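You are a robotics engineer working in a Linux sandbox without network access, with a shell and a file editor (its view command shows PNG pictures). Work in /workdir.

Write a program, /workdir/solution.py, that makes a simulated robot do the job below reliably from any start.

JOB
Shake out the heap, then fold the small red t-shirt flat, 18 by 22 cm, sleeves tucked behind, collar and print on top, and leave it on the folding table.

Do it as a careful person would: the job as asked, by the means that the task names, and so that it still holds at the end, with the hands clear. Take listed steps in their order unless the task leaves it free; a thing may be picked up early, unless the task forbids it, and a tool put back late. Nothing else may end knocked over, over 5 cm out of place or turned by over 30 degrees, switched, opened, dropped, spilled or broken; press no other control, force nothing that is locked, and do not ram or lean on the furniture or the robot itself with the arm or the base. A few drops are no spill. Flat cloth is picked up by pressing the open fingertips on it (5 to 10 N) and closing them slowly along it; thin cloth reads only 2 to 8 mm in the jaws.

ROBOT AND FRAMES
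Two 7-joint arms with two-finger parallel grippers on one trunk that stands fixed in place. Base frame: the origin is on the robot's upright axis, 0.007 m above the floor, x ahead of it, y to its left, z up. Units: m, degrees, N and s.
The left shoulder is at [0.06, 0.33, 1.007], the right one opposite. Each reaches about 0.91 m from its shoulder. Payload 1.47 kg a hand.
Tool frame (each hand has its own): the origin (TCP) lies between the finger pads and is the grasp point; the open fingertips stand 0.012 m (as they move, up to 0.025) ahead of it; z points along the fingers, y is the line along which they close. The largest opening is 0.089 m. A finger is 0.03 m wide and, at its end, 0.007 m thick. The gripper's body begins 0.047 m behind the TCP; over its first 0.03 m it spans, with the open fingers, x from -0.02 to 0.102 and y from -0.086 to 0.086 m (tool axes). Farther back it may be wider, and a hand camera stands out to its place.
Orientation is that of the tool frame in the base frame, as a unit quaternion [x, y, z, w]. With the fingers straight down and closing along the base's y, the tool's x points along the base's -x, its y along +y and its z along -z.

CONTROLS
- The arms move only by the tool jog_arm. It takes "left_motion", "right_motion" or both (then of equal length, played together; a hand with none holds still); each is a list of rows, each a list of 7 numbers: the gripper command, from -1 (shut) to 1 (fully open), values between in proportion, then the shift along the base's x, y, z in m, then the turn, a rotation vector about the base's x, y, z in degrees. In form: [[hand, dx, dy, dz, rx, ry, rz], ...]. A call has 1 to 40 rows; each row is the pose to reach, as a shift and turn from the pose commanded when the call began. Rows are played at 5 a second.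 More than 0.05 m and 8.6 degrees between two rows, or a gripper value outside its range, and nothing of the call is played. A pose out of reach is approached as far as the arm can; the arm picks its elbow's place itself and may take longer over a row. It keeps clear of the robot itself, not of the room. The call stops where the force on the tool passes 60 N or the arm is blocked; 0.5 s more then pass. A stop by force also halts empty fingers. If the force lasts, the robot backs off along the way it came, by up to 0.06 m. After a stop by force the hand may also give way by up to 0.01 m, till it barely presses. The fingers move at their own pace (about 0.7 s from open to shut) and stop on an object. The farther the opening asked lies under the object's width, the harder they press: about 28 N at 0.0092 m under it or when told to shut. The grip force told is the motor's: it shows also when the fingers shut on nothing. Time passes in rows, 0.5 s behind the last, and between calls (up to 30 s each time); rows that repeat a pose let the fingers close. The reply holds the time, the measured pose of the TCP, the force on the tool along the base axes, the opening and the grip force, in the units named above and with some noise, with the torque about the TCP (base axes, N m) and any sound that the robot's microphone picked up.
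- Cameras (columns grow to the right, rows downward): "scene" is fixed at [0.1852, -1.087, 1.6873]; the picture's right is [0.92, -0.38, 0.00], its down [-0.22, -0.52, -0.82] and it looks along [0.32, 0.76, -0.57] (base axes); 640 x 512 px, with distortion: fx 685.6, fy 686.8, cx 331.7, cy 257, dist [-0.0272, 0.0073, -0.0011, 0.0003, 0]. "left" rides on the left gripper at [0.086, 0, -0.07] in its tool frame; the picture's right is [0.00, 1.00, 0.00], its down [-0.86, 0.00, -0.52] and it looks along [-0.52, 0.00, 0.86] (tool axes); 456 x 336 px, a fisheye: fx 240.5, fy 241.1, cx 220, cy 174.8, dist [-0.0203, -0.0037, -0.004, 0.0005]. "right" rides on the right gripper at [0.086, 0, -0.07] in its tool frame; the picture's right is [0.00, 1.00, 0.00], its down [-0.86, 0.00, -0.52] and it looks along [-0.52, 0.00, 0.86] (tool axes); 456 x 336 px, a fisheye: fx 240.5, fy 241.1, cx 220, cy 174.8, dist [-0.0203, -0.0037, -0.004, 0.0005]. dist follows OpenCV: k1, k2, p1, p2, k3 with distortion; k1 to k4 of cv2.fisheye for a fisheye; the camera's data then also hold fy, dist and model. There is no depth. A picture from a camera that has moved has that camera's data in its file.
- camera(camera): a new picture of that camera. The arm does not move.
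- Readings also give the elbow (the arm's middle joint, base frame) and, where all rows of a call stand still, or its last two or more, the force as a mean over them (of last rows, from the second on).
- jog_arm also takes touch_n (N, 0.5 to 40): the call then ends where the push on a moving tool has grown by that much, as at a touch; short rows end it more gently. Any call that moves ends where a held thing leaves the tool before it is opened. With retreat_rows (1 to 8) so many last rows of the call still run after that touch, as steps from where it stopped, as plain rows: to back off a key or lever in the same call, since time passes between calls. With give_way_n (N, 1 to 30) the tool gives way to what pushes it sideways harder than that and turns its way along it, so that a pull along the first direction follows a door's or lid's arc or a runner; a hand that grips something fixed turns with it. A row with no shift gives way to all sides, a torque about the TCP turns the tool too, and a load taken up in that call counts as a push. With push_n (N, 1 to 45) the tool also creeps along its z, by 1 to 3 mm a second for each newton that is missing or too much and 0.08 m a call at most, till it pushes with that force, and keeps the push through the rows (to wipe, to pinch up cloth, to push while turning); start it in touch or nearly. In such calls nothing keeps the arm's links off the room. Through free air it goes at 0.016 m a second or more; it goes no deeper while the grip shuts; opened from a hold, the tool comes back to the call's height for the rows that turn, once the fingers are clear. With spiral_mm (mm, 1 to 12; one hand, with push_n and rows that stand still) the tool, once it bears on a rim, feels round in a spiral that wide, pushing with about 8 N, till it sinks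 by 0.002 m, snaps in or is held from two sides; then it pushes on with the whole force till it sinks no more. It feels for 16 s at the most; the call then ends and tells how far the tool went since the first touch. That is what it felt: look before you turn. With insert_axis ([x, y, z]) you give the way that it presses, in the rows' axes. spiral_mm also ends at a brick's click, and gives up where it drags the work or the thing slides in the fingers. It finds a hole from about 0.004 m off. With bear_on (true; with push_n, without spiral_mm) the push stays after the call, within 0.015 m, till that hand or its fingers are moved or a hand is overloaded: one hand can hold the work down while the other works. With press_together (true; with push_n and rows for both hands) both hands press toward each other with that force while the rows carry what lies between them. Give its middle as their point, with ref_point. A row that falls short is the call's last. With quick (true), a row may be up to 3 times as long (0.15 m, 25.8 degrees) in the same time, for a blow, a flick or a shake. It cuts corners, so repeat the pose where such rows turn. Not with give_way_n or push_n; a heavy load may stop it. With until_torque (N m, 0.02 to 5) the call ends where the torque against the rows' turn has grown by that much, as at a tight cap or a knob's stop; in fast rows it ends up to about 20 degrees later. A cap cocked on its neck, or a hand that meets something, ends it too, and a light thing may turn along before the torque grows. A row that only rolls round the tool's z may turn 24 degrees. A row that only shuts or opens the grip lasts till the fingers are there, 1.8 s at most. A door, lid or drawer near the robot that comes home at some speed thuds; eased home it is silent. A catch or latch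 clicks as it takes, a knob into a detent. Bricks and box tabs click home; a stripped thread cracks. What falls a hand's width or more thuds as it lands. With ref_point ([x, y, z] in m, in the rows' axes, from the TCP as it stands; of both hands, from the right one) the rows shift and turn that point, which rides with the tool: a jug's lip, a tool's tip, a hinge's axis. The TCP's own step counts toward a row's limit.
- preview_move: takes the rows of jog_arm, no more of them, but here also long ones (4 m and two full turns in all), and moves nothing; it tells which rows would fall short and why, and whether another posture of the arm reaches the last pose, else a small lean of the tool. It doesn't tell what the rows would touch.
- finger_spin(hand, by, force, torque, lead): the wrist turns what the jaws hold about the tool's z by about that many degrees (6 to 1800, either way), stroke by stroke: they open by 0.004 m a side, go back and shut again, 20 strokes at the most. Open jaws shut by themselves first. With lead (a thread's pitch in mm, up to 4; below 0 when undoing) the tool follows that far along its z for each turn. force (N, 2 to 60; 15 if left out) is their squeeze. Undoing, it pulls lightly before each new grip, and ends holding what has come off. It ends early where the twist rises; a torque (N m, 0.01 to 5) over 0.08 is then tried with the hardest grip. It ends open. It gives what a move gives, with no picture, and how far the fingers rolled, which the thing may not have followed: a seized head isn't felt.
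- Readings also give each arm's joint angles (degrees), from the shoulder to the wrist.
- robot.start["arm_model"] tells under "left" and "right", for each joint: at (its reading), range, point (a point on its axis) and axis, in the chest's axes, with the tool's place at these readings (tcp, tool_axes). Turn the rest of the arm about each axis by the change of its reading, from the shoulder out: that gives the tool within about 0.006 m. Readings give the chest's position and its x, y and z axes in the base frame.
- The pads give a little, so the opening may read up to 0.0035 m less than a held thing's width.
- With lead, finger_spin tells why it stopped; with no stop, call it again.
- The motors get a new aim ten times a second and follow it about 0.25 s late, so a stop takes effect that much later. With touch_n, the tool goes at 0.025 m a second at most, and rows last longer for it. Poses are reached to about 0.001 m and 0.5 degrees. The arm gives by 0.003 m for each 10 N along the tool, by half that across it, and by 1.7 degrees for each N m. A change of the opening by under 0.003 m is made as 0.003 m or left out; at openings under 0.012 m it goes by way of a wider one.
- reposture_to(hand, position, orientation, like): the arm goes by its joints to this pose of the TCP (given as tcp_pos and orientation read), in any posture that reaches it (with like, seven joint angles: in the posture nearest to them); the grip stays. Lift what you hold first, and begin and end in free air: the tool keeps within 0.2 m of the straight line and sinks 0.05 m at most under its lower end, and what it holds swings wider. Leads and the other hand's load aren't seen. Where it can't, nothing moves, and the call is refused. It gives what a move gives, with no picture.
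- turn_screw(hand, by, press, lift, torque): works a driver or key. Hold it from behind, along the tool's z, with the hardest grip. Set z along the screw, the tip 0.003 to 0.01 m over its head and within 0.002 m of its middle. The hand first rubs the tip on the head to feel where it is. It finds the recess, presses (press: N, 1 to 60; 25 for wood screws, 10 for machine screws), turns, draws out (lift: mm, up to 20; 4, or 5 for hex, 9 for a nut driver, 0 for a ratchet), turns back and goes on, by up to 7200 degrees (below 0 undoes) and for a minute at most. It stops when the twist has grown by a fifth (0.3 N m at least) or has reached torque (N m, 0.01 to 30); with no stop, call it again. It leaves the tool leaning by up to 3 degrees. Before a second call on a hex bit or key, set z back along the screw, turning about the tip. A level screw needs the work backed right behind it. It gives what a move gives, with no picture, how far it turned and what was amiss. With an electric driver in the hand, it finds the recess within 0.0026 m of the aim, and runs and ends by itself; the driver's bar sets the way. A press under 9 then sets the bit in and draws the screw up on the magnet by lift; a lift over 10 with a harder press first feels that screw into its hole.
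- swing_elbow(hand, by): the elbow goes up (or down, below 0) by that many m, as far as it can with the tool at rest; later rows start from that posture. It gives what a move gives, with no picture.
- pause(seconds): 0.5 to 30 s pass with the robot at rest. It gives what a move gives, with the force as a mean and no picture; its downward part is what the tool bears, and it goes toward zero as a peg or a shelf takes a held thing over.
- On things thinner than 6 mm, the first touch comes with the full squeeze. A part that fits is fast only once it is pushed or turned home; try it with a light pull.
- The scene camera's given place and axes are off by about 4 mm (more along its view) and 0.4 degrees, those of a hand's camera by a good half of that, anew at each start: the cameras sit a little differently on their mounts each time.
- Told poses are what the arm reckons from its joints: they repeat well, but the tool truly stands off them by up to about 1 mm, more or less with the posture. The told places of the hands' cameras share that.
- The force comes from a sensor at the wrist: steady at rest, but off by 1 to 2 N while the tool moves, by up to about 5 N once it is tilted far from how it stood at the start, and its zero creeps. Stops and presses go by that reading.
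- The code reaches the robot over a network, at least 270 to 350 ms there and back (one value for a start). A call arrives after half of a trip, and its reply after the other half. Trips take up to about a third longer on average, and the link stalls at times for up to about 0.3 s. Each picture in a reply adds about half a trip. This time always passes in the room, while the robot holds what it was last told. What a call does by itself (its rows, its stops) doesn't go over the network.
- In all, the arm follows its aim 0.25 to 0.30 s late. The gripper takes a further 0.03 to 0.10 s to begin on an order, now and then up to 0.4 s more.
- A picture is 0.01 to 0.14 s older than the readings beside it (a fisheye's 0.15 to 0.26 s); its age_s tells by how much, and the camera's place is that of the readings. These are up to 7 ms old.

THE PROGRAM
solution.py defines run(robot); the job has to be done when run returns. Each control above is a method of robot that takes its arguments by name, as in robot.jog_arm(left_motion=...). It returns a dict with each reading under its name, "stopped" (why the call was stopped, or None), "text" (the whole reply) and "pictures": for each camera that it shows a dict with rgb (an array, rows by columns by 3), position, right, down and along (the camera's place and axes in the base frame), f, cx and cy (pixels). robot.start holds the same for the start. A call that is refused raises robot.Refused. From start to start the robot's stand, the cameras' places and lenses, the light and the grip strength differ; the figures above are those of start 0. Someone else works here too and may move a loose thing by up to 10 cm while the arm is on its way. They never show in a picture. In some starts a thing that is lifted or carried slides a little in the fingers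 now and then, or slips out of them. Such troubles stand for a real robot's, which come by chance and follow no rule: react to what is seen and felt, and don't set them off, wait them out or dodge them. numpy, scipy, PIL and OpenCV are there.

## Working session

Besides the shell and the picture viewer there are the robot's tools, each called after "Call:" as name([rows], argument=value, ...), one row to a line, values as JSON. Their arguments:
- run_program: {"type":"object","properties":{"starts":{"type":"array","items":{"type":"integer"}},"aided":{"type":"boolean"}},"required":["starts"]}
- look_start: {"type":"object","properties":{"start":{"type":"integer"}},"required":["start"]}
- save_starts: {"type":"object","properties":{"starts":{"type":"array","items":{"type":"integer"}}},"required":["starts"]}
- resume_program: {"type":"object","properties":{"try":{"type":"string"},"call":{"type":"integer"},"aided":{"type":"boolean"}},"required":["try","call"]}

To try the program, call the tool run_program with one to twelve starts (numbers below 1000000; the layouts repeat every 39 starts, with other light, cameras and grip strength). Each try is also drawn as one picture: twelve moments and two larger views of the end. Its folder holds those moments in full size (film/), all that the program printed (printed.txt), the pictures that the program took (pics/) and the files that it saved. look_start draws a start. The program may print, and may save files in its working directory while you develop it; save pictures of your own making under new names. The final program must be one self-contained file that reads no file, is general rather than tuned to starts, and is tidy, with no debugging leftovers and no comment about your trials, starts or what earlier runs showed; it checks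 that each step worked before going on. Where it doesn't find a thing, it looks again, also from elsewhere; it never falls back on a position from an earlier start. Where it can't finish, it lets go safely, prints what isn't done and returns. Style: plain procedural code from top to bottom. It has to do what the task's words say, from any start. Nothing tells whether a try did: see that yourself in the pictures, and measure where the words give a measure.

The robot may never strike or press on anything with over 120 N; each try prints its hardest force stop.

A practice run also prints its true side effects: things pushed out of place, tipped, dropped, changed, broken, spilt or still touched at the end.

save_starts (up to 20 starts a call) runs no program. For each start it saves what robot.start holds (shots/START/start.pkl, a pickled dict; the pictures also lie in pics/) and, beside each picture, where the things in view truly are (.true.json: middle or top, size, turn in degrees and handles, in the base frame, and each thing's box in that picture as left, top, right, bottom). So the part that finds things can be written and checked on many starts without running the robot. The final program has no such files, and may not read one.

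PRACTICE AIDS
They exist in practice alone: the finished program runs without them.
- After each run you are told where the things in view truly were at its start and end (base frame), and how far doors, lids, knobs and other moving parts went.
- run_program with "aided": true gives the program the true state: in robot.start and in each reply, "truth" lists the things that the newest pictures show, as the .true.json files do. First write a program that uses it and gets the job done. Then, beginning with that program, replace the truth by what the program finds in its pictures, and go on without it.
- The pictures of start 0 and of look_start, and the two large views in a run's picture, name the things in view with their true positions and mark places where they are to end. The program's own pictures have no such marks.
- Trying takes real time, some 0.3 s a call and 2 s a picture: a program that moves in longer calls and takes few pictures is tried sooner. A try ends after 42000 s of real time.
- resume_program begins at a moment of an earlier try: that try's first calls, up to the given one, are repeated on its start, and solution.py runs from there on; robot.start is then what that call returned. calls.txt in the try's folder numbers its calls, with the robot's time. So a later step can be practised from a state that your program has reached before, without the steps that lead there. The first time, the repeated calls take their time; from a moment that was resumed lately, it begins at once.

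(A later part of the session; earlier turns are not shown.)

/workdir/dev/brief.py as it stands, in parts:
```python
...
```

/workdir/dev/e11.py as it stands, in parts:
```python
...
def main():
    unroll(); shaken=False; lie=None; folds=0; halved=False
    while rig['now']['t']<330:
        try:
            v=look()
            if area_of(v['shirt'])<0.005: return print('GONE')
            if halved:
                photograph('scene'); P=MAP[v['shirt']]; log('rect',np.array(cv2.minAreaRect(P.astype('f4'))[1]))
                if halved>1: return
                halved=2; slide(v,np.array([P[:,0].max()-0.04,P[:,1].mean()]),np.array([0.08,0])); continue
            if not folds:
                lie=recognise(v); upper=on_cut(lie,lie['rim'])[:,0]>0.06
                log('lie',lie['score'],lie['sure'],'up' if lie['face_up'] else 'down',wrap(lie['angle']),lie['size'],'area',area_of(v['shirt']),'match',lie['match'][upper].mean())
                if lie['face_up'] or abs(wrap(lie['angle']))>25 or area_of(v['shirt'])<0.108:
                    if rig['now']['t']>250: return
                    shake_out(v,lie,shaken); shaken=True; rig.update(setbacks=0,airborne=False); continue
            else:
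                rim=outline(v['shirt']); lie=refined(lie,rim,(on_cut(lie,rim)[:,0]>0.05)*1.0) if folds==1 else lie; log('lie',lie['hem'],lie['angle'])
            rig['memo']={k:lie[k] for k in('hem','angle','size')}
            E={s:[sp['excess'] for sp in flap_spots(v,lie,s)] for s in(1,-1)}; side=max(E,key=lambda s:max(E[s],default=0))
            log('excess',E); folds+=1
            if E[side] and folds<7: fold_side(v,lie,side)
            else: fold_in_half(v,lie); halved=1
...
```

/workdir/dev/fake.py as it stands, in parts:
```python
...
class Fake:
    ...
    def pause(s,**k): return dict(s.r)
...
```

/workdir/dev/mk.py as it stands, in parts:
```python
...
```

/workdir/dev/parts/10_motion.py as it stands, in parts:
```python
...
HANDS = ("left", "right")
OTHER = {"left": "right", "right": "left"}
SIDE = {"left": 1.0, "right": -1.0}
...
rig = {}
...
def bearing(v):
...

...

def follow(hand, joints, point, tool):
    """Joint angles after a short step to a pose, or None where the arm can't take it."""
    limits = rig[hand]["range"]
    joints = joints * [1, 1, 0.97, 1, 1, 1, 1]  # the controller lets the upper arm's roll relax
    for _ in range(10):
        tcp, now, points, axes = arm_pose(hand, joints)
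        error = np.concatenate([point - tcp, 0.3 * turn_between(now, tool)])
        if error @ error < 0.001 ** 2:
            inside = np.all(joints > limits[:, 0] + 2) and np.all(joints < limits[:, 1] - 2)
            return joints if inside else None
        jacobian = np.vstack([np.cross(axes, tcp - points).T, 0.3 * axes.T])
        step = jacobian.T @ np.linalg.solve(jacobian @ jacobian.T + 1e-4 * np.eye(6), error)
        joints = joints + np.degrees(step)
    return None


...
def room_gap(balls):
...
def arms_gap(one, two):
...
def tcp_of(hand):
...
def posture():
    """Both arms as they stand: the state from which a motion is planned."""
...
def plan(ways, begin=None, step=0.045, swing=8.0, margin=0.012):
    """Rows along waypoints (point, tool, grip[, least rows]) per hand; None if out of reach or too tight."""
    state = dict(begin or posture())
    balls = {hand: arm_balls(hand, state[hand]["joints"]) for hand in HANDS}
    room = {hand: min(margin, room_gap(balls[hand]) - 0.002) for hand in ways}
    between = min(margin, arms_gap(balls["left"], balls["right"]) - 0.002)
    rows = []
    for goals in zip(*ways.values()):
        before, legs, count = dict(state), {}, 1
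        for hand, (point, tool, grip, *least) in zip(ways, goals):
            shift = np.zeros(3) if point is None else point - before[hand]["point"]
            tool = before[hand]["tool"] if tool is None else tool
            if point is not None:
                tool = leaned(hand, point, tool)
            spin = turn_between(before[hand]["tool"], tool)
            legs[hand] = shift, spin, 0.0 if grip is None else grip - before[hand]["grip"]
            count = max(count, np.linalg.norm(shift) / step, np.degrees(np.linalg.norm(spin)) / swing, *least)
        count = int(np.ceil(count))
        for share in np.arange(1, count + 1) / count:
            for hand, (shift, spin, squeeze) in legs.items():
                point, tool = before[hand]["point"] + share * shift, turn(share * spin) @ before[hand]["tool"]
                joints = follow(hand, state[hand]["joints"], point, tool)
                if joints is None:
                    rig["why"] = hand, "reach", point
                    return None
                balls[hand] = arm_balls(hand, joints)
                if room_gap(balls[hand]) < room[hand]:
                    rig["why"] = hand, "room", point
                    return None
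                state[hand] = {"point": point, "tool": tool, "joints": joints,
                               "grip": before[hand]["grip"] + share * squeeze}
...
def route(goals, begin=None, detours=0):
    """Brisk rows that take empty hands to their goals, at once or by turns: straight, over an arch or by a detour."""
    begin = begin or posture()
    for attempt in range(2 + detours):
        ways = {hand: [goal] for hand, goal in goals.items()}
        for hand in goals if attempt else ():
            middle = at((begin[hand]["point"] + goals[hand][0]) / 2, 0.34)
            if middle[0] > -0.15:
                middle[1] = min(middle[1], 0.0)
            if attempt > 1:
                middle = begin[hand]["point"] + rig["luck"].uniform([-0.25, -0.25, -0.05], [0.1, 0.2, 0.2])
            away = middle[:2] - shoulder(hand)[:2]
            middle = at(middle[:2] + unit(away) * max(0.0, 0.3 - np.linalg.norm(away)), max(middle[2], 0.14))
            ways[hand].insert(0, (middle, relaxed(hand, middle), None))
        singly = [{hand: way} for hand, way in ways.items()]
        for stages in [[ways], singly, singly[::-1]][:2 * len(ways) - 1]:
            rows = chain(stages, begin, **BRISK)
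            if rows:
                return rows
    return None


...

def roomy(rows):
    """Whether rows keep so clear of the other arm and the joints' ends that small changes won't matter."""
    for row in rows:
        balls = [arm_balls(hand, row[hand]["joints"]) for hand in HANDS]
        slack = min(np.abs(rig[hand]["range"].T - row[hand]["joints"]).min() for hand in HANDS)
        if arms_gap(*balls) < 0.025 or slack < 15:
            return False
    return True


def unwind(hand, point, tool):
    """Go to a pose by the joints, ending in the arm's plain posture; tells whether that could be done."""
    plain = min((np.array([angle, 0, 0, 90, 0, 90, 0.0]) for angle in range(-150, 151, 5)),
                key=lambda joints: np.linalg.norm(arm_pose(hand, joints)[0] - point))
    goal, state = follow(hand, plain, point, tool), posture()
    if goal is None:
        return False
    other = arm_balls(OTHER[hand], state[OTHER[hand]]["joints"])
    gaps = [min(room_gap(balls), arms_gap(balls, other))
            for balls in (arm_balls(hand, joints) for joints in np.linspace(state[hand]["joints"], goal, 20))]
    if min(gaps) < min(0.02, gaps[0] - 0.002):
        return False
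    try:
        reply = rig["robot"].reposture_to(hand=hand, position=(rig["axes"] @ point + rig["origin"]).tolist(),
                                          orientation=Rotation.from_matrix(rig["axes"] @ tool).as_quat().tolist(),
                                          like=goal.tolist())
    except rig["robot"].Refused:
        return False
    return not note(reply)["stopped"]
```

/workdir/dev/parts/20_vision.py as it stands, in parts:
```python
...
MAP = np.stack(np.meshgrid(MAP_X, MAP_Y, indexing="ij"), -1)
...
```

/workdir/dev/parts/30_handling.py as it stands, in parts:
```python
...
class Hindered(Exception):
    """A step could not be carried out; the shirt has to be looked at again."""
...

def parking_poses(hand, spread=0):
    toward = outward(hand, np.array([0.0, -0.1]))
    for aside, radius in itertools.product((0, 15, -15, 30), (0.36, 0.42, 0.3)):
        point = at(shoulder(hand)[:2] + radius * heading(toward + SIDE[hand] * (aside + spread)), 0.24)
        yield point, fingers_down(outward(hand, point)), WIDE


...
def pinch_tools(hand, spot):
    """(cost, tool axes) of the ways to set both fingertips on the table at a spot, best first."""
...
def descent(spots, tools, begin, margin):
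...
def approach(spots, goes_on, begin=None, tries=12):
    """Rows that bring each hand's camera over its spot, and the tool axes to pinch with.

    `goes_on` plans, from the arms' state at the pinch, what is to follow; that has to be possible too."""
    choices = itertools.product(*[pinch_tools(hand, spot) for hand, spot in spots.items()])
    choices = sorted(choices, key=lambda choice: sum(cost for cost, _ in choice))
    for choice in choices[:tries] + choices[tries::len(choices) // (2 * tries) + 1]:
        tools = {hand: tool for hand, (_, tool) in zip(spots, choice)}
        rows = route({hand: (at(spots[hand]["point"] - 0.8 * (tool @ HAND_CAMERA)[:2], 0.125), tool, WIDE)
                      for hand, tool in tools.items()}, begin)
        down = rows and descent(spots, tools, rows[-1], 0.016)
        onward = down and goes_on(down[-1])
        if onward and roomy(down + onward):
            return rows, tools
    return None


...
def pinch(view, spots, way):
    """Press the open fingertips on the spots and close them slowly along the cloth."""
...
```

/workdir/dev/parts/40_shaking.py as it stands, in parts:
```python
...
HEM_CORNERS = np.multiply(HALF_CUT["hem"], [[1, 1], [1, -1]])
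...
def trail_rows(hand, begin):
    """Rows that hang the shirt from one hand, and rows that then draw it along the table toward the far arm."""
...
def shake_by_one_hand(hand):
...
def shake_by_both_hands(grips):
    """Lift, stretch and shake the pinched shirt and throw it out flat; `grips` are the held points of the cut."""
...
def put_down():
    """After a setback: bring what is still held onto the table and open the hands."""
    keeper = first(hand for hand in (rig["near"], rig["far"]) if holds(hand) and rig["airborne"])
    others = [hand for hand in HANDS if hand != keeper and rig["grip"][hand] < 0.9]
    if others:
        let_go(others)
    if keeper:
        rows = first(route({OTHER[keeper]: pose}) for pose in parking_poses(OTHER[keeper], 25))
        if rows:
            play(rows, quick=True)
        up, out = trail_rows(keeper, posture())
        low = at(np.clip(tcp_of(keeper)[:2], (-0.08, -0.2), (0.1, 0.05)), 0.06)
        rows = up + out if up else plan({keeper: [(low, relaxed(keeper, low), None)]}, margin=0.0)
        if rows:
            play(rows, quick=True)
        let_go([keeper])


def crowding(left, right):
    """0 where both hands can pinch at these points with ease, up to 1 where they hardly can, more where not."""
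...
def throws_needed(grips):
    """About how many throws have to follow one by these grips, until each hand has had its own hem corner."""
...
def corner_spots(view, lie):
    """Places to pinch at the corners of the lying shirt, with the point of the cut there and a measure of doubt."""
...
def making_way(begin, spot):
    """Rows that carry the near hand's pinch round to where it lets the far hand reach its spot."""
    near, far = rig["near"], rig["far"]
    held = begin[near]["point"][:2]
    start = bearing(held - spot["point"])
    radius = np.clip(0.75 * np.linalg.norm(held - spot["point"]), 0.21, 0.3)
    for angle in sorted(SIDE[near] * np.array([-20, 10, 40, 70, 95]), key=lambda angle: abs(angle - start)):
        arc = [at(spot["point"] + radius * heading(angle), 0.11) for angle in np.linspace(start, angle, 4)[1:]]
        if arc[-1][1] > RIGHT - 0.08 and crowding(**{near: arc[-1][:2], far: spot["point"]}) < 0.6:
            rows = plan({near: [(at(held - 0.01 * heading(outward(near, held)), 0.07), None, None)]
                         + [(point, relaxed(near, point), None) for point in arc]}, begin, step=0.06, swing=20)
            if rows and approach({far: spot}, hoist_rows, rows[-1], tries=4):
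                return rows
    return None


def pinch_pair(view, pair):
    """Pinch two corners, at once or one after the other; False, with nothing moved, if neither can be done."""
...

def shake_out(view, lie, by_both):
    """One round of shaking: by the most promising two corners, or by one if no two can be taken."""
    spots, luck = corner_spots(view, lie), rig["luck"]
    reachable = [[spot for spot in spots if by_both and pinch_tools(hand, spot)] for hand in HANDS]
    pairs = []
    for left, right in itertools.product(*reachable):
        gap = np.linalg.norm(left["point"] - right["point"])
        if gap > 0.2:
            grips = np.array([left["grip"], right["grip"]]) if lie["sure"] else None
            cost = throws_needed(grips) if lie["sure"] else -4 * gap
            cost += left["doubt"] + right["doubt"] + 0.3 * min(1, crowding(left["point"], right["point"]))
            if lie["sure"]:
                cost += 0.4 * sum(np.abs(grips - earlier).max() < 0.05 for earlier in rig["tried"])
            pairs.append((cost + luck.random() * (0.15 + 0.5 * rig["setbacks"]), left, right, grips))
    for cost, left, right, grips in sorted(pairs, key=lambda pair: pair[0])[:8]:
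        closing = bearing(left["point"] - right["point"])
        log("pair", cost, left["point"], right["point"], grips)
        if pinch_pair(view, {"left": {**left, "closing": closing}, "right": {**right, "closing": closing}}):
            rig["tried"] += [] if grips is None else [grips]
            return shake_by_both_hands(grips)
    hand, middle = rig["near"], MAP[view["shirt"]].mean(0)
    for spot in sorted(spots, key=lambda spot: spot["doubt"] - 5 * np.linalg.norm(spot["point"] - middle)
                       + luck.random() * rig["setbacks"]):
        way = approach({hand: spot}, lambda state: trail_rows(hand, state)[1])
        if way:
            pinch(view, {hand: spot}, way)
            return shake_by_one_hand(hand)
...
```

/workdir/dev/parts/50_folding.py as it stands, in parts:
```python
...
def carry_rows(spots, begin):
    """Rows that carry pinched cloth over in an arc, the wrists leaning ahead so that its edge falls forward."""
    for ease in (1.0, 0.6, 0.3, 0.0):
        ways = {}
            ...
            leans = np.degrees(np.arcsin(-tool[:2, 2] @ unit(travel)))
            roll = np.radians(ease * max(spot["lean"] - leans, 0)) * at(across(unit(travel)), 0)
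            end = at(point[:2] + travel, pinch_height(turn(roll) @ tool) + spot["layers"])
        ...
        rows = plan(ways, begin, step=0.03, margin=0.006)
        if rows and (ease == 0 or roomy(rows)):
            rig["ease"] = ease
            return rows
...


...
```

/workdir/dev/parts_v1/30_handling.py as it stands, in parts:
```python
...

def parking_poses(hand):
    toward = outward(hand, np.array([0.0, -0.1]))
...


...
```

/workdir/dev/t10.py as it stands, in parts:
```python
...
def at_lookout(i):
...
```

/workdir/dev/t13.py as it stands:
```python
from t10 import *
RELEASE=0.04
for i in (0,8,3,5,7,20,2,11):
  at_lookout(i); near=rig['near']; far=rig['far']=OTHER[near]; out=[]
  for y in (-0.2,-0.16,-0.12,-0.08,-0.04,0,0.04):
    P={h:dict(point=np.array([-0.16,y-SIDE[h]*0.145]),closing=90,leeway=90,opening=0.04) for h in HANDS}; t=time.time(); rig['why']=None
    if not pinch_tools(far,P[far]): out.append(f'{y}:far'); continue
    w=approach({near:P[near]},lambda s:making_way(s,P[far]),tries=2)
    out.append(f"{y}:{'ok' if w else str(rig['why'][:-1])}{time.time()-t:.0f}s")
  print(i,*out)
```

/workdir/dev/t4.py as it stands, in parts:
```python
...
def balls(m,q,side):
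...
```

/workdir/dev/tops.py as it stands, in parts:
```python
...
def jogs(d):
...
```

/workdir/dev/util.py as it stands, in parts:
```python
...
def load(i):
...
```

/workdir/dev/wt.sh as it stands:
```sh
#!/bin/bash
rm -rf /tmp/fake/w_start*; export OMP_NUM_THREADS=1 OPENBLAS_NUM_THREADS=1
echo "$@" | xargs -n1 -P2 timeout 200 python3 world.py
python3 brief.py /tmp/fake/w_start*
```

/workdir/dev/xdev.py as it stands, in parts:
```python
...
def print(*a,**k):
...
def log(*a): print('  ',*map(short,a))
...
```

```bash
cd /workdir/dev; python3 - <<'EOF'
s=open('parts/30_handling.py').read()
s=s.replace("def parking_poses(hand, spread=0):","def parking_poses(hand):").replace("(aside + spread)","aside").replace("itertools.product((0, 15, -15, 30), (0.36, 0.42, 0.3))","itertools.product((30, 15, 0, -15), (0.32, 0.4))")
open('parts/30_handling.py','w').write(s)
s=open('parts/40_shaking.py').read()
s=s.replace("parking_poses(OTHER[keeper], 25)","parking_poses(OTHER[keeper])")
a=s.index('def shake_out')
s=s[:a]+'''def pair_cost(left, right, sure):
    """The lower, the sooner a throw by these two spots leads to the shirt lying flat on its face."""
    cost = left["doubt"] + right["doubt"] + 0.3 * min(1, crowding(left["point"], right["point"]))
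    if not sure:
        return cost - 4 * np.linalg.norm(left["point"] - right["point"])
    grips = np.array([left["grip"], right["grip"]])
    needed, repeats = throws_needed(grips), sum(np.abs(grips - earlier).max() < 0.06 for earlier in rig["tried"])
    return cost + needed + repeats * (0.3 if needed < 1 else 1.2)


def single_cost(spot, sure, middle):
    """Likewise for a shake by one hand, which leaves that corner within the far hand's reach."""
    if sure and np.linalg.norm(spot["grip"] - HEM_CORNERS[HANDS.index(rig["far"])]) < 0.06:
        return 3.0 + spot["doubt"]
    return 7.0 + spot["doubt"] - 5 * np.linalg.norm(spot["point"] - middle)


def shake_out(view, lie, by_both):
    """One round of shaking, by the most promising corners that the hands can take."""
    near, spots, middle = rig["near"], corner_spots(view, lie), MAP[view["shirt"]].mean(0)
    options = [(single_cost(spot, lie["sure"], middle), [spot]) for spot in spots]
    if by_both:
        pairs = itertools.product(*[[spot for spot in spots if pinch_tools(hand, spot)] for hand in HANDS])
        options += [(pair_cost(left, right, lie["sure"]), [left, right]) for left, right in pairs
                    if np.linalg.norm(left["point"] - right["point"]) > 0.19]
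    options.sort(key=lambda option: option[0] + rig["luck"].random() * (0.15 + 0.5 * rig["setbacks"]))
    for cost, chosen in options:
        if len(chosen) == 2:
            closing = bearing(chosen[0]["point"] - chosen[1]["point"])
            grips = np.array([spot["grip"] for spot in chosen]) if lie["sure"] else None
            log("pair", cost, chosen[0]["point"], chosen[1]["point"], grips)
            if pinch_pair(view, {hand: {**spot, "closing": closing} for hand, spot in zip(HANDS, chosen)}):
                rig["tried"] += [grips] if lie["sure"] else []
                return shake_by_both_hands(grips)
        else:
            way = approach({near: chosen[0]}, lambda state: trail_rows(near, state)[1], tries=4)
            if way:
                pinch(view, {near: chosen[0]}, way)
                return shake_by_one_hand(near)
    raise Hindered("found no corner of the shirt within reach")
'''
open('parts/40_shaking.py','w').write(s)
EOF
sed -i "s/str(rig\['why'\]\[:-1\])/str((rig['why'] or 'nn')[:-1])/" t13.py; python3 t13.py;  python3 mk.py e11.py $(seq 0 22); ./wt.sh 7 9 12 13 14 15 16 17 18 19 20 21 22
cat > ../solution.py <<'EOF'
import time
def run(robot):
    a=time.time(); robot.pause(seconds=20); print(round(a%10000),round(time.time()%10000))
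EOF
```

```text
0 -0.2:far -0.16:('arms',)0s -0.12:ok0s -0.08:('arms',)0s -0.04:('arms',)0s 0:('arms',)0s 0.04:('arms',)0s
8 -0.2:far -0.16:far -0.12:('arms',)0s -0.08:ok0s -0.04:ok0s 0:('arms',)1s 0.04:ok0s
3 -0.2:ok0s -0.16:ok0s -0.12:ok0s -0.08:ok0s -0.04:('arms',)0s 0:('left', 'room')0s 0.04:('left', 'room')0s
5 -0.2:ok0s -0.16:ok0s -0.12:ok0s -0.08:ok0s -0.04:ok0s 0:('arms',)0s 0.04:('left', 'room')0s
7 -0.2:far -0.16:far -0.12:far -0.08:far -0.04:far 0:('arms',)1s 0.04:('arms',)1s
20 -0.2:far -0.16:far -0.12:far -0.08:far -0.04:n0s 0:('arms',)1s 0.04:('arms',)1s
2 -0.2:far -0.16:n0s -0.12:('arms',)0s -0.08:('arms',)1s -0.04:ok0s 0:ok0s 0.04:ok0s
11 -0.2:n0s -0.16:ok0s -0.12:ok0s -0.08:ok0s -0.04:ok0s 0:ok0s 0.04:ok0s
7 196s |.21 |.41 ?? |.65 HrTr |.92 HrHl |.92 -HlTls |.92 HlHr |.92 F1 |.72 F1 |.52 F1 |.27 rect [0.197, 0.211] |.27 rect [0.197, 0.211]
9 176s |.21 |.42 ?lHl |.71 TlNl |.95 TlHls |.95 |.95 HlHr |.95 F2 |.75 . F2 |.55 F1 |.29 rect [0.216, 0.204] |.29 rect [0.216, 0.204]
12 242s |.22 |.41 ?? |.67 NlHl |.75 -----NlTr |.86 --TrHrs |.88 HrHls |.88 HlHrs |.88 F2 |.7 F2 |.51 F1 |.26 rect [0.211, 0.198] |.26 rect [0.211, 0.198]
13 122s |.22 |.45 NlHr |.68 HlHr |.95 F2 |.74 F2 |.54 F1 |.29 rect [0.216, 0.206] |.29 rect [0.216, 0.206]
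14 198s |.25 |.37 ?? |.58 NrTr |.94 TrHr |.94 HrHl |.94 HlHrs |.94 . F2 |.74 F2 |.54 F1 |.29 rect [0.204, 0.214] |.29 rect [0.204, 0.214]
15 184s |.23 |.42 ?? |.78 ---TrHr |.93 HrHls |.93 HlHrs |.93 F1 |.72 F1 |.52 F1 |.27 rect [0.198, 0.21] |.27 rect [0.198, 0.21]
16 153s |.17 |.42 SrHr |.74 HrHl |.91 HlHrs |.91 F2 |.72 F2 |.53 F1 |.28 rect [0.202, 0.211] |.28 rect [0.202, 0.211]
17 174s |.18 |.25 ?? |.65 -TlNls |.94 TlHl |.94 HlHr |.94 F2 |.74 F2 |.54 F1 |.28 rect [0.202, 0.216] |.28 rect [0.202, 0.216]
18 143s |.19 |.21 ?? |.58 HrTr |.9 HlHr |.9 F2 |.71 F2 |.52 F1 |.27 rect [0.201, 0.21] |.27 rect [0.201, 0.21]
19 152s |.18 |.36 ?? |.65 HlTl |.9 |.9 HlHrs |.9 F1 |.7 F1 |.51 F1 |.26 rect [0.195, 0.21] |.26 rect [0.195, 0.21]
20 144s |.22 |.42 ?? |.71 HlTl |.88 HlHr |.88 F1 |.7 F2 |.51 F1 |.26 rect [0.212, 0.198] |.26 rect [0.212, 0.198]
21 142s |.22 |.42 ?? |.76 HrHl |.94 HlHrs |.94 F2 |.73 F2 |.54 F1 |.28 rect [0.214, 0.202] !<nw reach the shirt (right reach [-0.069, -0.084, 0.402])> !<nw look at the table (right reach [-0.086, -0.15, 0.479])> !<nw look at the table (right reach [-0.155, -0.026, 0.498])> !<nw look at the table (right reach [-0.139, -0.106, 0.506])> !<nw look at the table (right reach [-0.089, -0.142, 0.45])> !<nw look at the table (right reach [-0.108, -0.024, 0.494])>
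22 173s |.21 |.42 ?? |.68 TlHl |.89 HrHl |.89 HlHrs |.89 F2 |.71 F2 |.52 F1 |.27 rect [0.21, 0.198] |.27 rect [0.21, 0.198]
```

Call:
run_program(starts=[0], aided=true)

```text
start 0: the program ran to its end; ended at 21 s after 1 calls; force stops 0; side effects: none; picture: runs/013_start0/film.png
truly, at the start (base frame, m): small red t-shirt middle [0.578, -0.111, 0.872], its own corners (two of the hem, then the upper outer ends) [[0.639, -0.105, 0.848], [0.558, -0.133, 0.883], [0.514, 0.0, 0.847], [0.651, -0.165, 0.847]], the middle of its top edge [0.537, -0.113, 0.855], 21% lying open; towel warmer door middle [0.726, 0.303, 1.045], turned to 0.0 degrees (shut 0.0, open 110.0); towel warmer switch middle [0.725, 0.154, 0.88], turned to -7.0 degrees (shut -7.0, open 7.0)
truly, at the end (base frame, m): small red t-shirt middle [0.578, -0.111, 0.872], its own corners (two of the hem, then the upper outer ends) [[0.639, -0.105, 0.848], [0.558, -0.133, 0.883], [0.514, 0.0, 0.847], [0.651, -0.165, 0.847]], the middle of its top edge [0.537, -0.113, 0.855], 21% lying open; towel warmer door middle [0.726, 0.303, 1.045], turned to 0.0 degrees (shut 0.0, open 110.0); towel warmer switch middle [0.725, 0.154, 0.88], turned to -7.0 degrees (shut -7.0, open 7.0)
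truly, parts that move: towel warmer door turns from 0 (shut) to 110 (open) degrees: 0 at the start, 0 to 0 on the way, 0 at the end; towel warmer switch turns from -7 (shut) to 7 (open) degrees: -7 at the start, -7 to -7 on the way, -7 at the end
9766 9779
```

Call:
run_program(starts=[1], aided=true)

```text
start 1: the program ran to its end; ended at 21 s after 1 calls; force stops 0; side effects: none; picture: runs/014_start1/film.png
truly, at the start (base frame, m): folding table top [0.613, -0.14, 0.846], turned -93.0 degrees; small red t-shirt middle [0.521, -0.137, 0.873], its own corners (two of the hem, then the upper outer ends) [[0.468, -0.227, 0.848], [0.521, -0.184, 0.866], [0.536, -0.261, 0.847], [0.451, -0.052, 0.847]], the middle of its top edge [0.584, -0.145, 0.856], 22% lying open; towel warmer door middle [0.723, 0.274, 1.045], turned to 0.0 degrees (shut 0.0, open 110.0); towel warmer switch middle [0.715, 0.125, 0.88], turned to -7.0 degrees (shut -7.0, open 7.0); guest towel middle [0.211, 0.502, 1.098], its own corners [[0.056, 0.499, 0.925], [0.363, 0.484, 0.928], [0.364, 0.507, 0.958], [0.065, 0.519, 0.959]], 5% lying open
truly, at the end (base frame, m): folding table top [0.613, -0.14, 0.846], turned -93.0 degrees; small red t-shirt middle [0.521, -0.137, 0.873], its own corners (two of the hem, then the upper outer ends) [[0.468, -0.227, 0.848], [0.521, -0.184, 0.866], [0.536, -0.261, 0.847], [0.451, -0.052, 0.847]], the middle of its top edge [0.584, -0.145, 0.856], 22% lying open; towel warmer door middle [0.723, 0.274, 1.045], turned to 0.0 degrees (shut 0.0, open 110.0); towel warmer switch middle [0.715, 0.125, 0.88], turned to -7.0 degrees (shut -7.0, open 7.0); guest towel middle [0.211, 0.502, 1.098], its own corners [[0.056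, 0.499, 0.925], [0.363, 0.484, 0.928], [0.364, 0.507, 0.958], [0.065, 0.519, 0.959]], 5% lying open
truly, parts that move: towel warmer door turns from 0 (shut) to 110 (open) degrees: 0 at the start, 0 to 0 on the way, 0 at the end; towel warmer switch turns from -7 (shut) to 7 (open) degrees: -7 at the start, -7 to -7 on the way, -7 at the end
9815 9826
```

```bash
cd /workdir/dev; sed -i 's/np.clip(0.75 \* np.linalg.norm(held - spot\["point"\]), 0.21, 0.3)/np.clip(0.85 * np.linalg.norm(held - spot["point"]), 0.22, 0.3)/' parts/40_shaking.py; python3 t13.py | head -2; tail -14 /tmp/fake/w_start21/log.txt | head -8 | cut -c1-170; python3 - <<'EOF'
from tops import *
print(load(21)['arm_model']['right']['range'])
for a,k,b in jogs('/tmp/fake/w_start21')[-12:]: print(b['t'],b['right_joint angles'])
EOF
```

```text
0 -0.2:far -0.16:('arms',)0s -0.12:ok0s -0.08:('arms',)0s -0.04:('arms',)0s 0:('arms',)0s 0.04:('arms',)0s
8 -0.2:far -0.16:far -0.12:('arms',)0s -0.08:ok0s -0.04:ok0s 0:ok0s 0.04:ok0s
   lie [-0.161, -0.128] 360.325
   excess {1:() -1:()}
   carry {right:([0.229, -0.126] [-0.362, -0.002])} True
134s/8 pinch r[0.231, -0.126, 0.046]w3.0
   ease 0.600 ((-90 30))
140s/8 let_go r[-0.16, -0.133, 0.09]w28.0
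== s023 142s 0.28
   rect [0.214, 0.202]
[[-175.0, 175.0], [-116.0, 118.0], [-175.0, 175.0], [-3.0, 181.0], [-175.0, 175.0], [-95.0, 178.0], [-175.0, 175.0]]
127.5 [24.9, 2.2, -6.6, 61.6, -6.4, 97.0, 17.5]
129.8 [11.7, 41.1, -9.2, 69.3, 3.9, 40.1, 4.7]
131.5 [9.9, 54.4, -8.0, 59.6, 4.6, 36.4, 4.6]
134.5 [9.6, 54.3, -7.5, 59.6, 3.9, 36.5, 4.9]
138.3 [109.1, 26.9, -108.1, 161.4, -42.8, -27.0, 57.9]
140.0 [160.6, 24.8, -163.7, 160.6, -75.4, -7.7, 77.4]
142.0 [2192.6, -303.7, 1972.9, -1051.0, 316.2, 583.5, 1248.9]
143.2 [2192.6, -303.7, 1972.9, -1051.0, 316.2, 583.5, 1248.9]
144.4 [2192.6, -303.7, 1972.9, -1051.0, 316.2, 583.5, 1248.9]
145.7 [2192.6, -303.7, 1972.9, -1051.0, 316.2, 583.5, 1248.9]
146.9 [2192.6, -303.7, 1972.9, -1051.0, 316.2, 583.5, 1248.9]
148.2 [2192.6, -303.7, 1972.9, -1051.0, 316.2, 583.5, 1248.9]
```

```bash
cd /workdir/dev; python3 - <<'EOF'
s=open('parts/10_motion.py').read()
s=s.replace('''    limits = rig[hand]["range"]
''','''    limits, before = rig[hand]["range"], joints
''').replace('''            return joints if inside else None
''','''            calm = np.abs(joints - before)[:4].max() < 40 and joints[3] < max(155, before[3] + 1)
            return joints if inside and calm else None
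''').replace('''        if arms_gap(*balls) < 0.025 or slack < 15:
''','''        if arms_gap(*balls) < 0.022 or slack < 15 or max(abs(row[hand]["joints"][2]) for hand in row["moving"]) > 70:
            rig["why"] = "roomy", arms_gap(*balls), slack, row["left"]["point"]
''')
open('parts/10_motion.py','w').write(s)
s=open('parts/50_folding.py').read()
s=s.replace("for ease in (1.0, 0.6, 0.3, 0.0):","for ease in (1.0, 0.75, 0.5, 0.25, 0.0):").replace('np.radians(ease * max(spot["lean"] - leans, 0))','np.radians(ease and ease * spot["lean"] - leans)')
open('parts/50_folding.py','w').write(s)
EOF
cat > t14.py <<'EOF'
from t10 import *
RELEASE=0.04
at_lookout(0); near=rig['near']; far=rig['far']=OTHER[near]; print(tcp_of(far))
rows=route({far:next(parking_poses(far))}); B=rows[-1]
for y in (-0.16,-0.12,-0.08,-0.04,0):
    P={h:dict(point=np.array([-0.16,y-SIDE[h]*0.145]),closing=90,leeway=90,opening=0.04) for h in HANDS}
    print(y,bool(approach({near:P[near]},lambda s:making_way(s,P[far]),B,tries=2)),rig.get('why'))
EOF
python3 t14.py; python3 mk.py e11.py 0 1 2 3 4 5 6 7 8 9 10 11; ./wt.sh 0 1 2 3 4 5 6 7 8 9 10 11 | cut -c1-230; grep -h ease /tmp/fake/w_start{0,1,2,5,6}/log.txt | tr '\n' ' '
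```

```text
[-0.31543122  0.19298919  0.2402    ]
-0.16 False None
-0.12 True ('roomy', np.float64(0.12109330508322465), np.float64(78.57671866255684), array([-0.12557244, -0.01072741,  0.38243991]))
-0.08 True ('roomy', np.float64(0.12109330508322465), np.float64(78.57671866255684), array([-0.12557244, -0.01072741,  0.38243991]))
-0.04 True ('roomy', np.float64(0.12109330508322465), np.float64(78.57671866255684), array([-0.12557244, -0.01072741,  0.38243991]))
0 True ('arms', array([-0.21273026, -0.1203699 ,  0.19666667]))
0 131s |.18 |.43 TlNls |.9 HlHr |.92 F2 |.73 F2 |.53 F1 |.28 rect [0.21, 0.202] |.28 rect [0.21, 0.202]
1 14s |.21 !<found no corner of the shirt within reac (roomy 0.016 67.900 [-0.224, > |.21 !<found no corner of the shirt within reac (roomy 0.016 67.900 [-0.224, > |.21 !<found no corner of the shirt within reac (roomy 0.016 67.90
2 181s |.14 |.28 ?? |.59 NrTls |.42 ?? |.71 HlTl |.88 HlHr |.88 F2 |.7 F2 |.51 F1 |.26 rect [0.2, 0.212] |.26 rect [0.2, 0.212]
3 141s |.16 |.23 ?? |.61 TrHr |.86 HlHr |.86 F1 |.68 F1 |.49 F1 |.25 rect [0.192, 0.21] |.25 rect [0.192, 0.21]
4 152s |.25 |.37 ?? |.63 NlHl |.81 HlHrs |.95 . F2 |.74 F2 |.55 F1 |.29 rect [0.206, 0.219] |.29 rect [0.206, 0.219]
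5 122s |.16 |.45 -?? |.66 HrHl |.94 F2 |.73 F2 |.54 F1 |.28 rect [0.202, 0.214] |.28 rect [0.202, 0.214]
6 153s |.28 |.42 ??s |.68 TrHr |.91 HlHr |.91 F2 |.72 F2 |.53 F1 |.28 rect [0.204, 0.21] |.28 rect [0.204, 0.21]
7 176s |.21 |.41 ?? |.65 HrTr |.92 HrHl |.92 HlHrs |.92 F1 |.71 F1 |.51 F1 |.27 rect [0.192, 0.212] |.27 rect [0.192, 0.212]
8 174s |.19 |.21 ?? |.61 ClHl |.88 HrHl |.89 HlHrs |.89 . . F1 |.7 . F2 |.51 F1 |.26 rect [0.198, 0.21] |.26 rect [0.198, 0.21]
9 176s |.21 |.42 ?lHl |.71 TlNl |.95 TlHls |.95 |.95 HlHr |.95 . F2 |.74 F2 |.54 F1 |.29 rect [0.204, 0.214] |.29 rect [0.204, 0.214]
10 144s |.18 |.42 ?? |.77 HrTr |.96 |.96 HlHr |.95 F2 |.75 F2 |.55 F1 |.29 rect [0.204, 0.216] |.29 rect [0.204, 0.216]
11 173s |.2 |.42 ?? |.69 HrTr |.87 HrHl |.87 HlHrs |.87 F1 |.68 F1 |.49 F1 |.25 rect [0.21, 0.19] |.25 rect [0.21, 0.19]
   ease 0.000 ((-165 0) (-15 52))    ease 0.000 ((-150 30) (-60 15))    ease 0.500 ((-90 42))    ease 1.000 ((-150 52) (15 30))    ease 0.750 ((-135 30) (-15 42))    ease 0.000 ((-90 0))    ease 1.000 ((-90 0) (-90 15))    ease 0.000 ((-150 42) (-105 0))    ease 1.000 ((-90 30))    ease 1.000 ((-105 20) (-45 30))    ease 1.000 ((180 30) (-135 15))    ease 1.000 ((-90 15)) 
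```

```bash
cd /workdir/dev; python3 - <<'EOF'
s=open('parts/10_motion.py').read()
a=s.index('def roomy'); b=s.index('def unwind')
s=s[:a]+s[b:]
s=s.replace('''def follow(hand, joints, point, tool):
    """Joint angles after a short step to a pose, or None where the arm can't take it."""
    limits, before = rig[hand]["range"], joints
''','''def follow(hand, joints, point, tool, spare=0):
    """Joint angles after a short step to a pose, or None where the arm can't take it."""
    low, high = rig[hand]["range"].T + np.array([[1], [-1]]) * (2 + 12 * spare)
    low[2], high[2], high[3] = (-70, 70, 150) if spare else (low[2], high[2], 160)
    low, high, before = np.minimum(low, joints - 0.5), np.maximum(high, joints + 0.5), joints
''')
a=s.index("            inside = np.all"); b=s.index("        jacobian =")
s=s[:a]+'''            calm = not spare or np.abs(joints - before)[:4].max() < 40
            return joints if calm and np.all((joints > low) & (joints < high)) else None
'''+s[b:]
s=s.replace('''None if out of reach or too tight."""
    state = dict(begin or posture())
''','''None if out of reach or too tight.

    From a state marked "spare", which the arms will only roughly have, wider margins are kept."""
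    state = dict(begin or posture())
    spare = state.get("spare", 0)
''').replace("min(margin, room_gap(balls[hand]) - 0.002)","min(margin + 0.006 * spare, room_gap(balls[hand]) - 0.002)").replace("between = min(margin,","between = min(margin + 0.01 * spare,").replace('state[hand]["joints"], point, tool)\n                if','state[hand]["joints"], point, tool, spare)\n                if')
open('parts/10_motion.py','w').write(s)
s=open('parts/30_handling.py').read()
s=s.replace('''        down = rows and descent(spots, tools, rows[-1], 0.016)
        onward = down and goes_on(down[-1])
        if onward and roomy(down + onward):
''','''        down = rows and descent(spots, tools, rows[-1], 0.012)
        if down and goes_on(down[-1]):
''').replace("for hand, tool in tools.items()}, begin)","for hand, tool in tools.items()}, {**(begin or posture()), \"spare\": 1})")
open('parts/30_handling.py','w').write(s)
s=open('parts/50_folding.py').read()
s=s.replace("if rows and (ease == 0 or roomy(rows)):","if rows:")
open('parts/50_folding.py','w').write(s)
EOF
python3 mk.py e11.py 0 1 2 3 4 5 6 7 8 9 10 11; time ./wt.sh 0 1 2 3 4 5 6 7 8 9 10 11 | cut -c1-230; grep -h variant /tmp/fake/w_start*/log.txt; tail -qn3 /tmp/fake/w_start*/log.txt | grep let_go | cut -d' ' -f1 | tr '\n' ' '
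```

```text
0 124s |.18 |.43 TlNls |.9 HlHr |.92 F2 |.73 F2 |.53 F1 |.28 rect [0.203, 0.21] !<nw reach the shirt (right reach [-0.134, -0.075, 0.458])> |.28 rect [0.202, 0.21]
1 121s |.21 |.43 HlNr |.64 HlHr |.91 . F2 |.72 F2 |.53 F1 |.27 rect [0.202, 0.21] |.27 rect [0.202, 0.21]
2 181s |.14 |.28 ?? |.59 NrTls |.42 ?? |.71 HlTl |.88 HlHr |.88 F2 |.7 F2 |.51 F1 |.26 rect [0.2, 0.212] |.26 rect [0.2, 0.212]
3 141s |.16 |.23 ?? |.61 TrHr |.86 HlHr |.86 F1 |.68 F1 |.49 F1 |.25 rect [0.192, 0.21] |.25 rect [0.192, 0.21]
4 153s |.25 |.37 ?? |.63 NlHl |.81 HlHrs |.95 . F2 |.74 F2 |.55 F1 |.29 rect [0.206, 0.219] |.29 rect [0.206, 0.219]
5 122s |.16 |.45 -?? |.67 HrHl |.94 F2 |.73 F2 |.54 F1 |.28 rect [0.202, 0.214] |.28 rect [0.202, 0.214]
6 154s |.28 |.42 ??s |.68 TrHr |.91 HlHr |.91 F2 |.72 F2 |.53 F1 |.28 rect [0.204, 0.21] |.28 rect [0.204, 0.21]
7 225s |.21 |.43 HrNl |.66 HlHr |.92 HrHl |.92 ---HrHl |.92 -----HrNr |.79 |.45 HlNr |.64 HlHr |.92 F1 |.72 F1 |.52 . . !<could not reach the collar (right reach [-0.038, -0.084, 0.093])> |.52 . . !<could not reach the collar (rig
8 174s |.19 |.21 ?? |.61 ClHl |.88 HrHl |.89 HlHrs |.89 . . F1 |.7 . F2 |.51 F1 |.26 rect [0.198, 0.21] |.26 rect [0.198, 0.21]
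9 175s |.21 |.42 ?lHl |.71 TlNl |.95 TlHls |.95 |.95 HlHr |.95 . F2 |.74 F2 |.54 F1 |.29 rect [0.204, 0.214] |.29 rect [0.204, 0.214]
10 145s |.18 |.43 ?? |.78 HrTr |.96 |.96 HlHr |.96 F2 |.75 F2 |.55 F1 |.29 rect [0.206, 0.216] |.29 rect [0.206, 0.216]
11 183s |.2 |.42 ??s |.69 HrTr |.87 HrHl |.87 HlHrs |.87 F1 |.69 F1 |.49 F1 |.25 rect [0.192, 0.21] |.25 rect [0.192, 0.21]
   variant 0 {lo:(0 1) rel:0.040 sh:0.008 fd:0.008 fc:0 both:True nd:0.004 ap:0.030}
   variant 1 {lo:(0 1) rel:0.070 sh:0.008 fd:0.008 fc:0 both:True nd:0.015 ap:0.060}
   variant 10 {lo:(0 1) rel:0.040 sh:0.008 fd:0.015 fc:90 both:True nd:0.004 ap:0.060}
   variant 11 {lo:(0 1) rel:0.070 sh:0.016 fd:0.015 fc:90 both:False nd:0.015 ap:0.110}
   variant 2 {lo:(0 1) rel:0.040 sh:0.016 fd:0.015 fc:0 both:True nd:0.004 ap:0.110}
   variant 3 {lo:(0 1) rel:0.070 sh:0.008 fd:0.015 fc:90 both:False nd:0.015 ap:0.030}
   variant 4 {lo:(1 0) rel:0.040 sh:0.008 fd:0.008 fc:90 both:True nd:0.004 ap:0.060}
   variant 5 {lo:(0 1) rel:0.070 sh:0.016 fd:0.008 fc:90 both:True nd:0.015 ap:0.110}
   variant 6 {lo:(0 1) rel:0.040 sh:0.008 fd:0.015 fc:0 both:True nd:0.004 ap:0.030}
   variant 7 {lo:(0 1) rel:0.070 sh:0.008 fd:0.015 fc:0 both:False nd:0.015 ap:0.060}
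   variant 8 {lo:(0 1) rel:0.040 sh:0.016 fd:0.008 fc:0 both:True nd:0.004 ap:0.110}
   variant 9 {lo:(1 0) rel:0.070 sh:0.008 fd:0.008 fc:90 both:True nd:0.015 ap:0.030}
119s/9 143s/8 181s/8 179s/10 139s/5 151s/9 120s/6 152s/8 172s/14 173s/13 
real	1m13.039s
user	2m14.852s
sys	0m3.690s
```

```bash
cd /workdir/dev; sed -i 's/(1.0, 0.75, 0.5, 0.25, 0.0)/(1.0, 0.75, 0.5, 0.25, 0.0, -0.3)/' parts/50_folding.py; sed -i "s/\['t'\]>250/['t']>225/; s/\['t'\]<330/['t']<300/" e11.py; python3 mk.py e11.py 0 1 2 3 4 5 6 7 8 9 10 11; ./wt.sh 7 46| cut -c1-230
```

```text
7 245s |.21 |.43 HrNl |.66 HlHr |.92 HrHl |.92 ---HrHl |.92 -----HrNr |.79 |.45 HlNr |.64 HlHr |.92 F1 |.72 F1 |.52 F1 |.27 rect [0.212, 0.198] |.27 rect [0.212, 0.198]
46 236s |.19 |.21 ?? |.61 NlHl |.74 NrHl |.6 NlCl |.84 CrHr |.88 --TrHr |.89 --TrTl |.73 TrCl |.65 CrHl |.73 TrNl |.87
```

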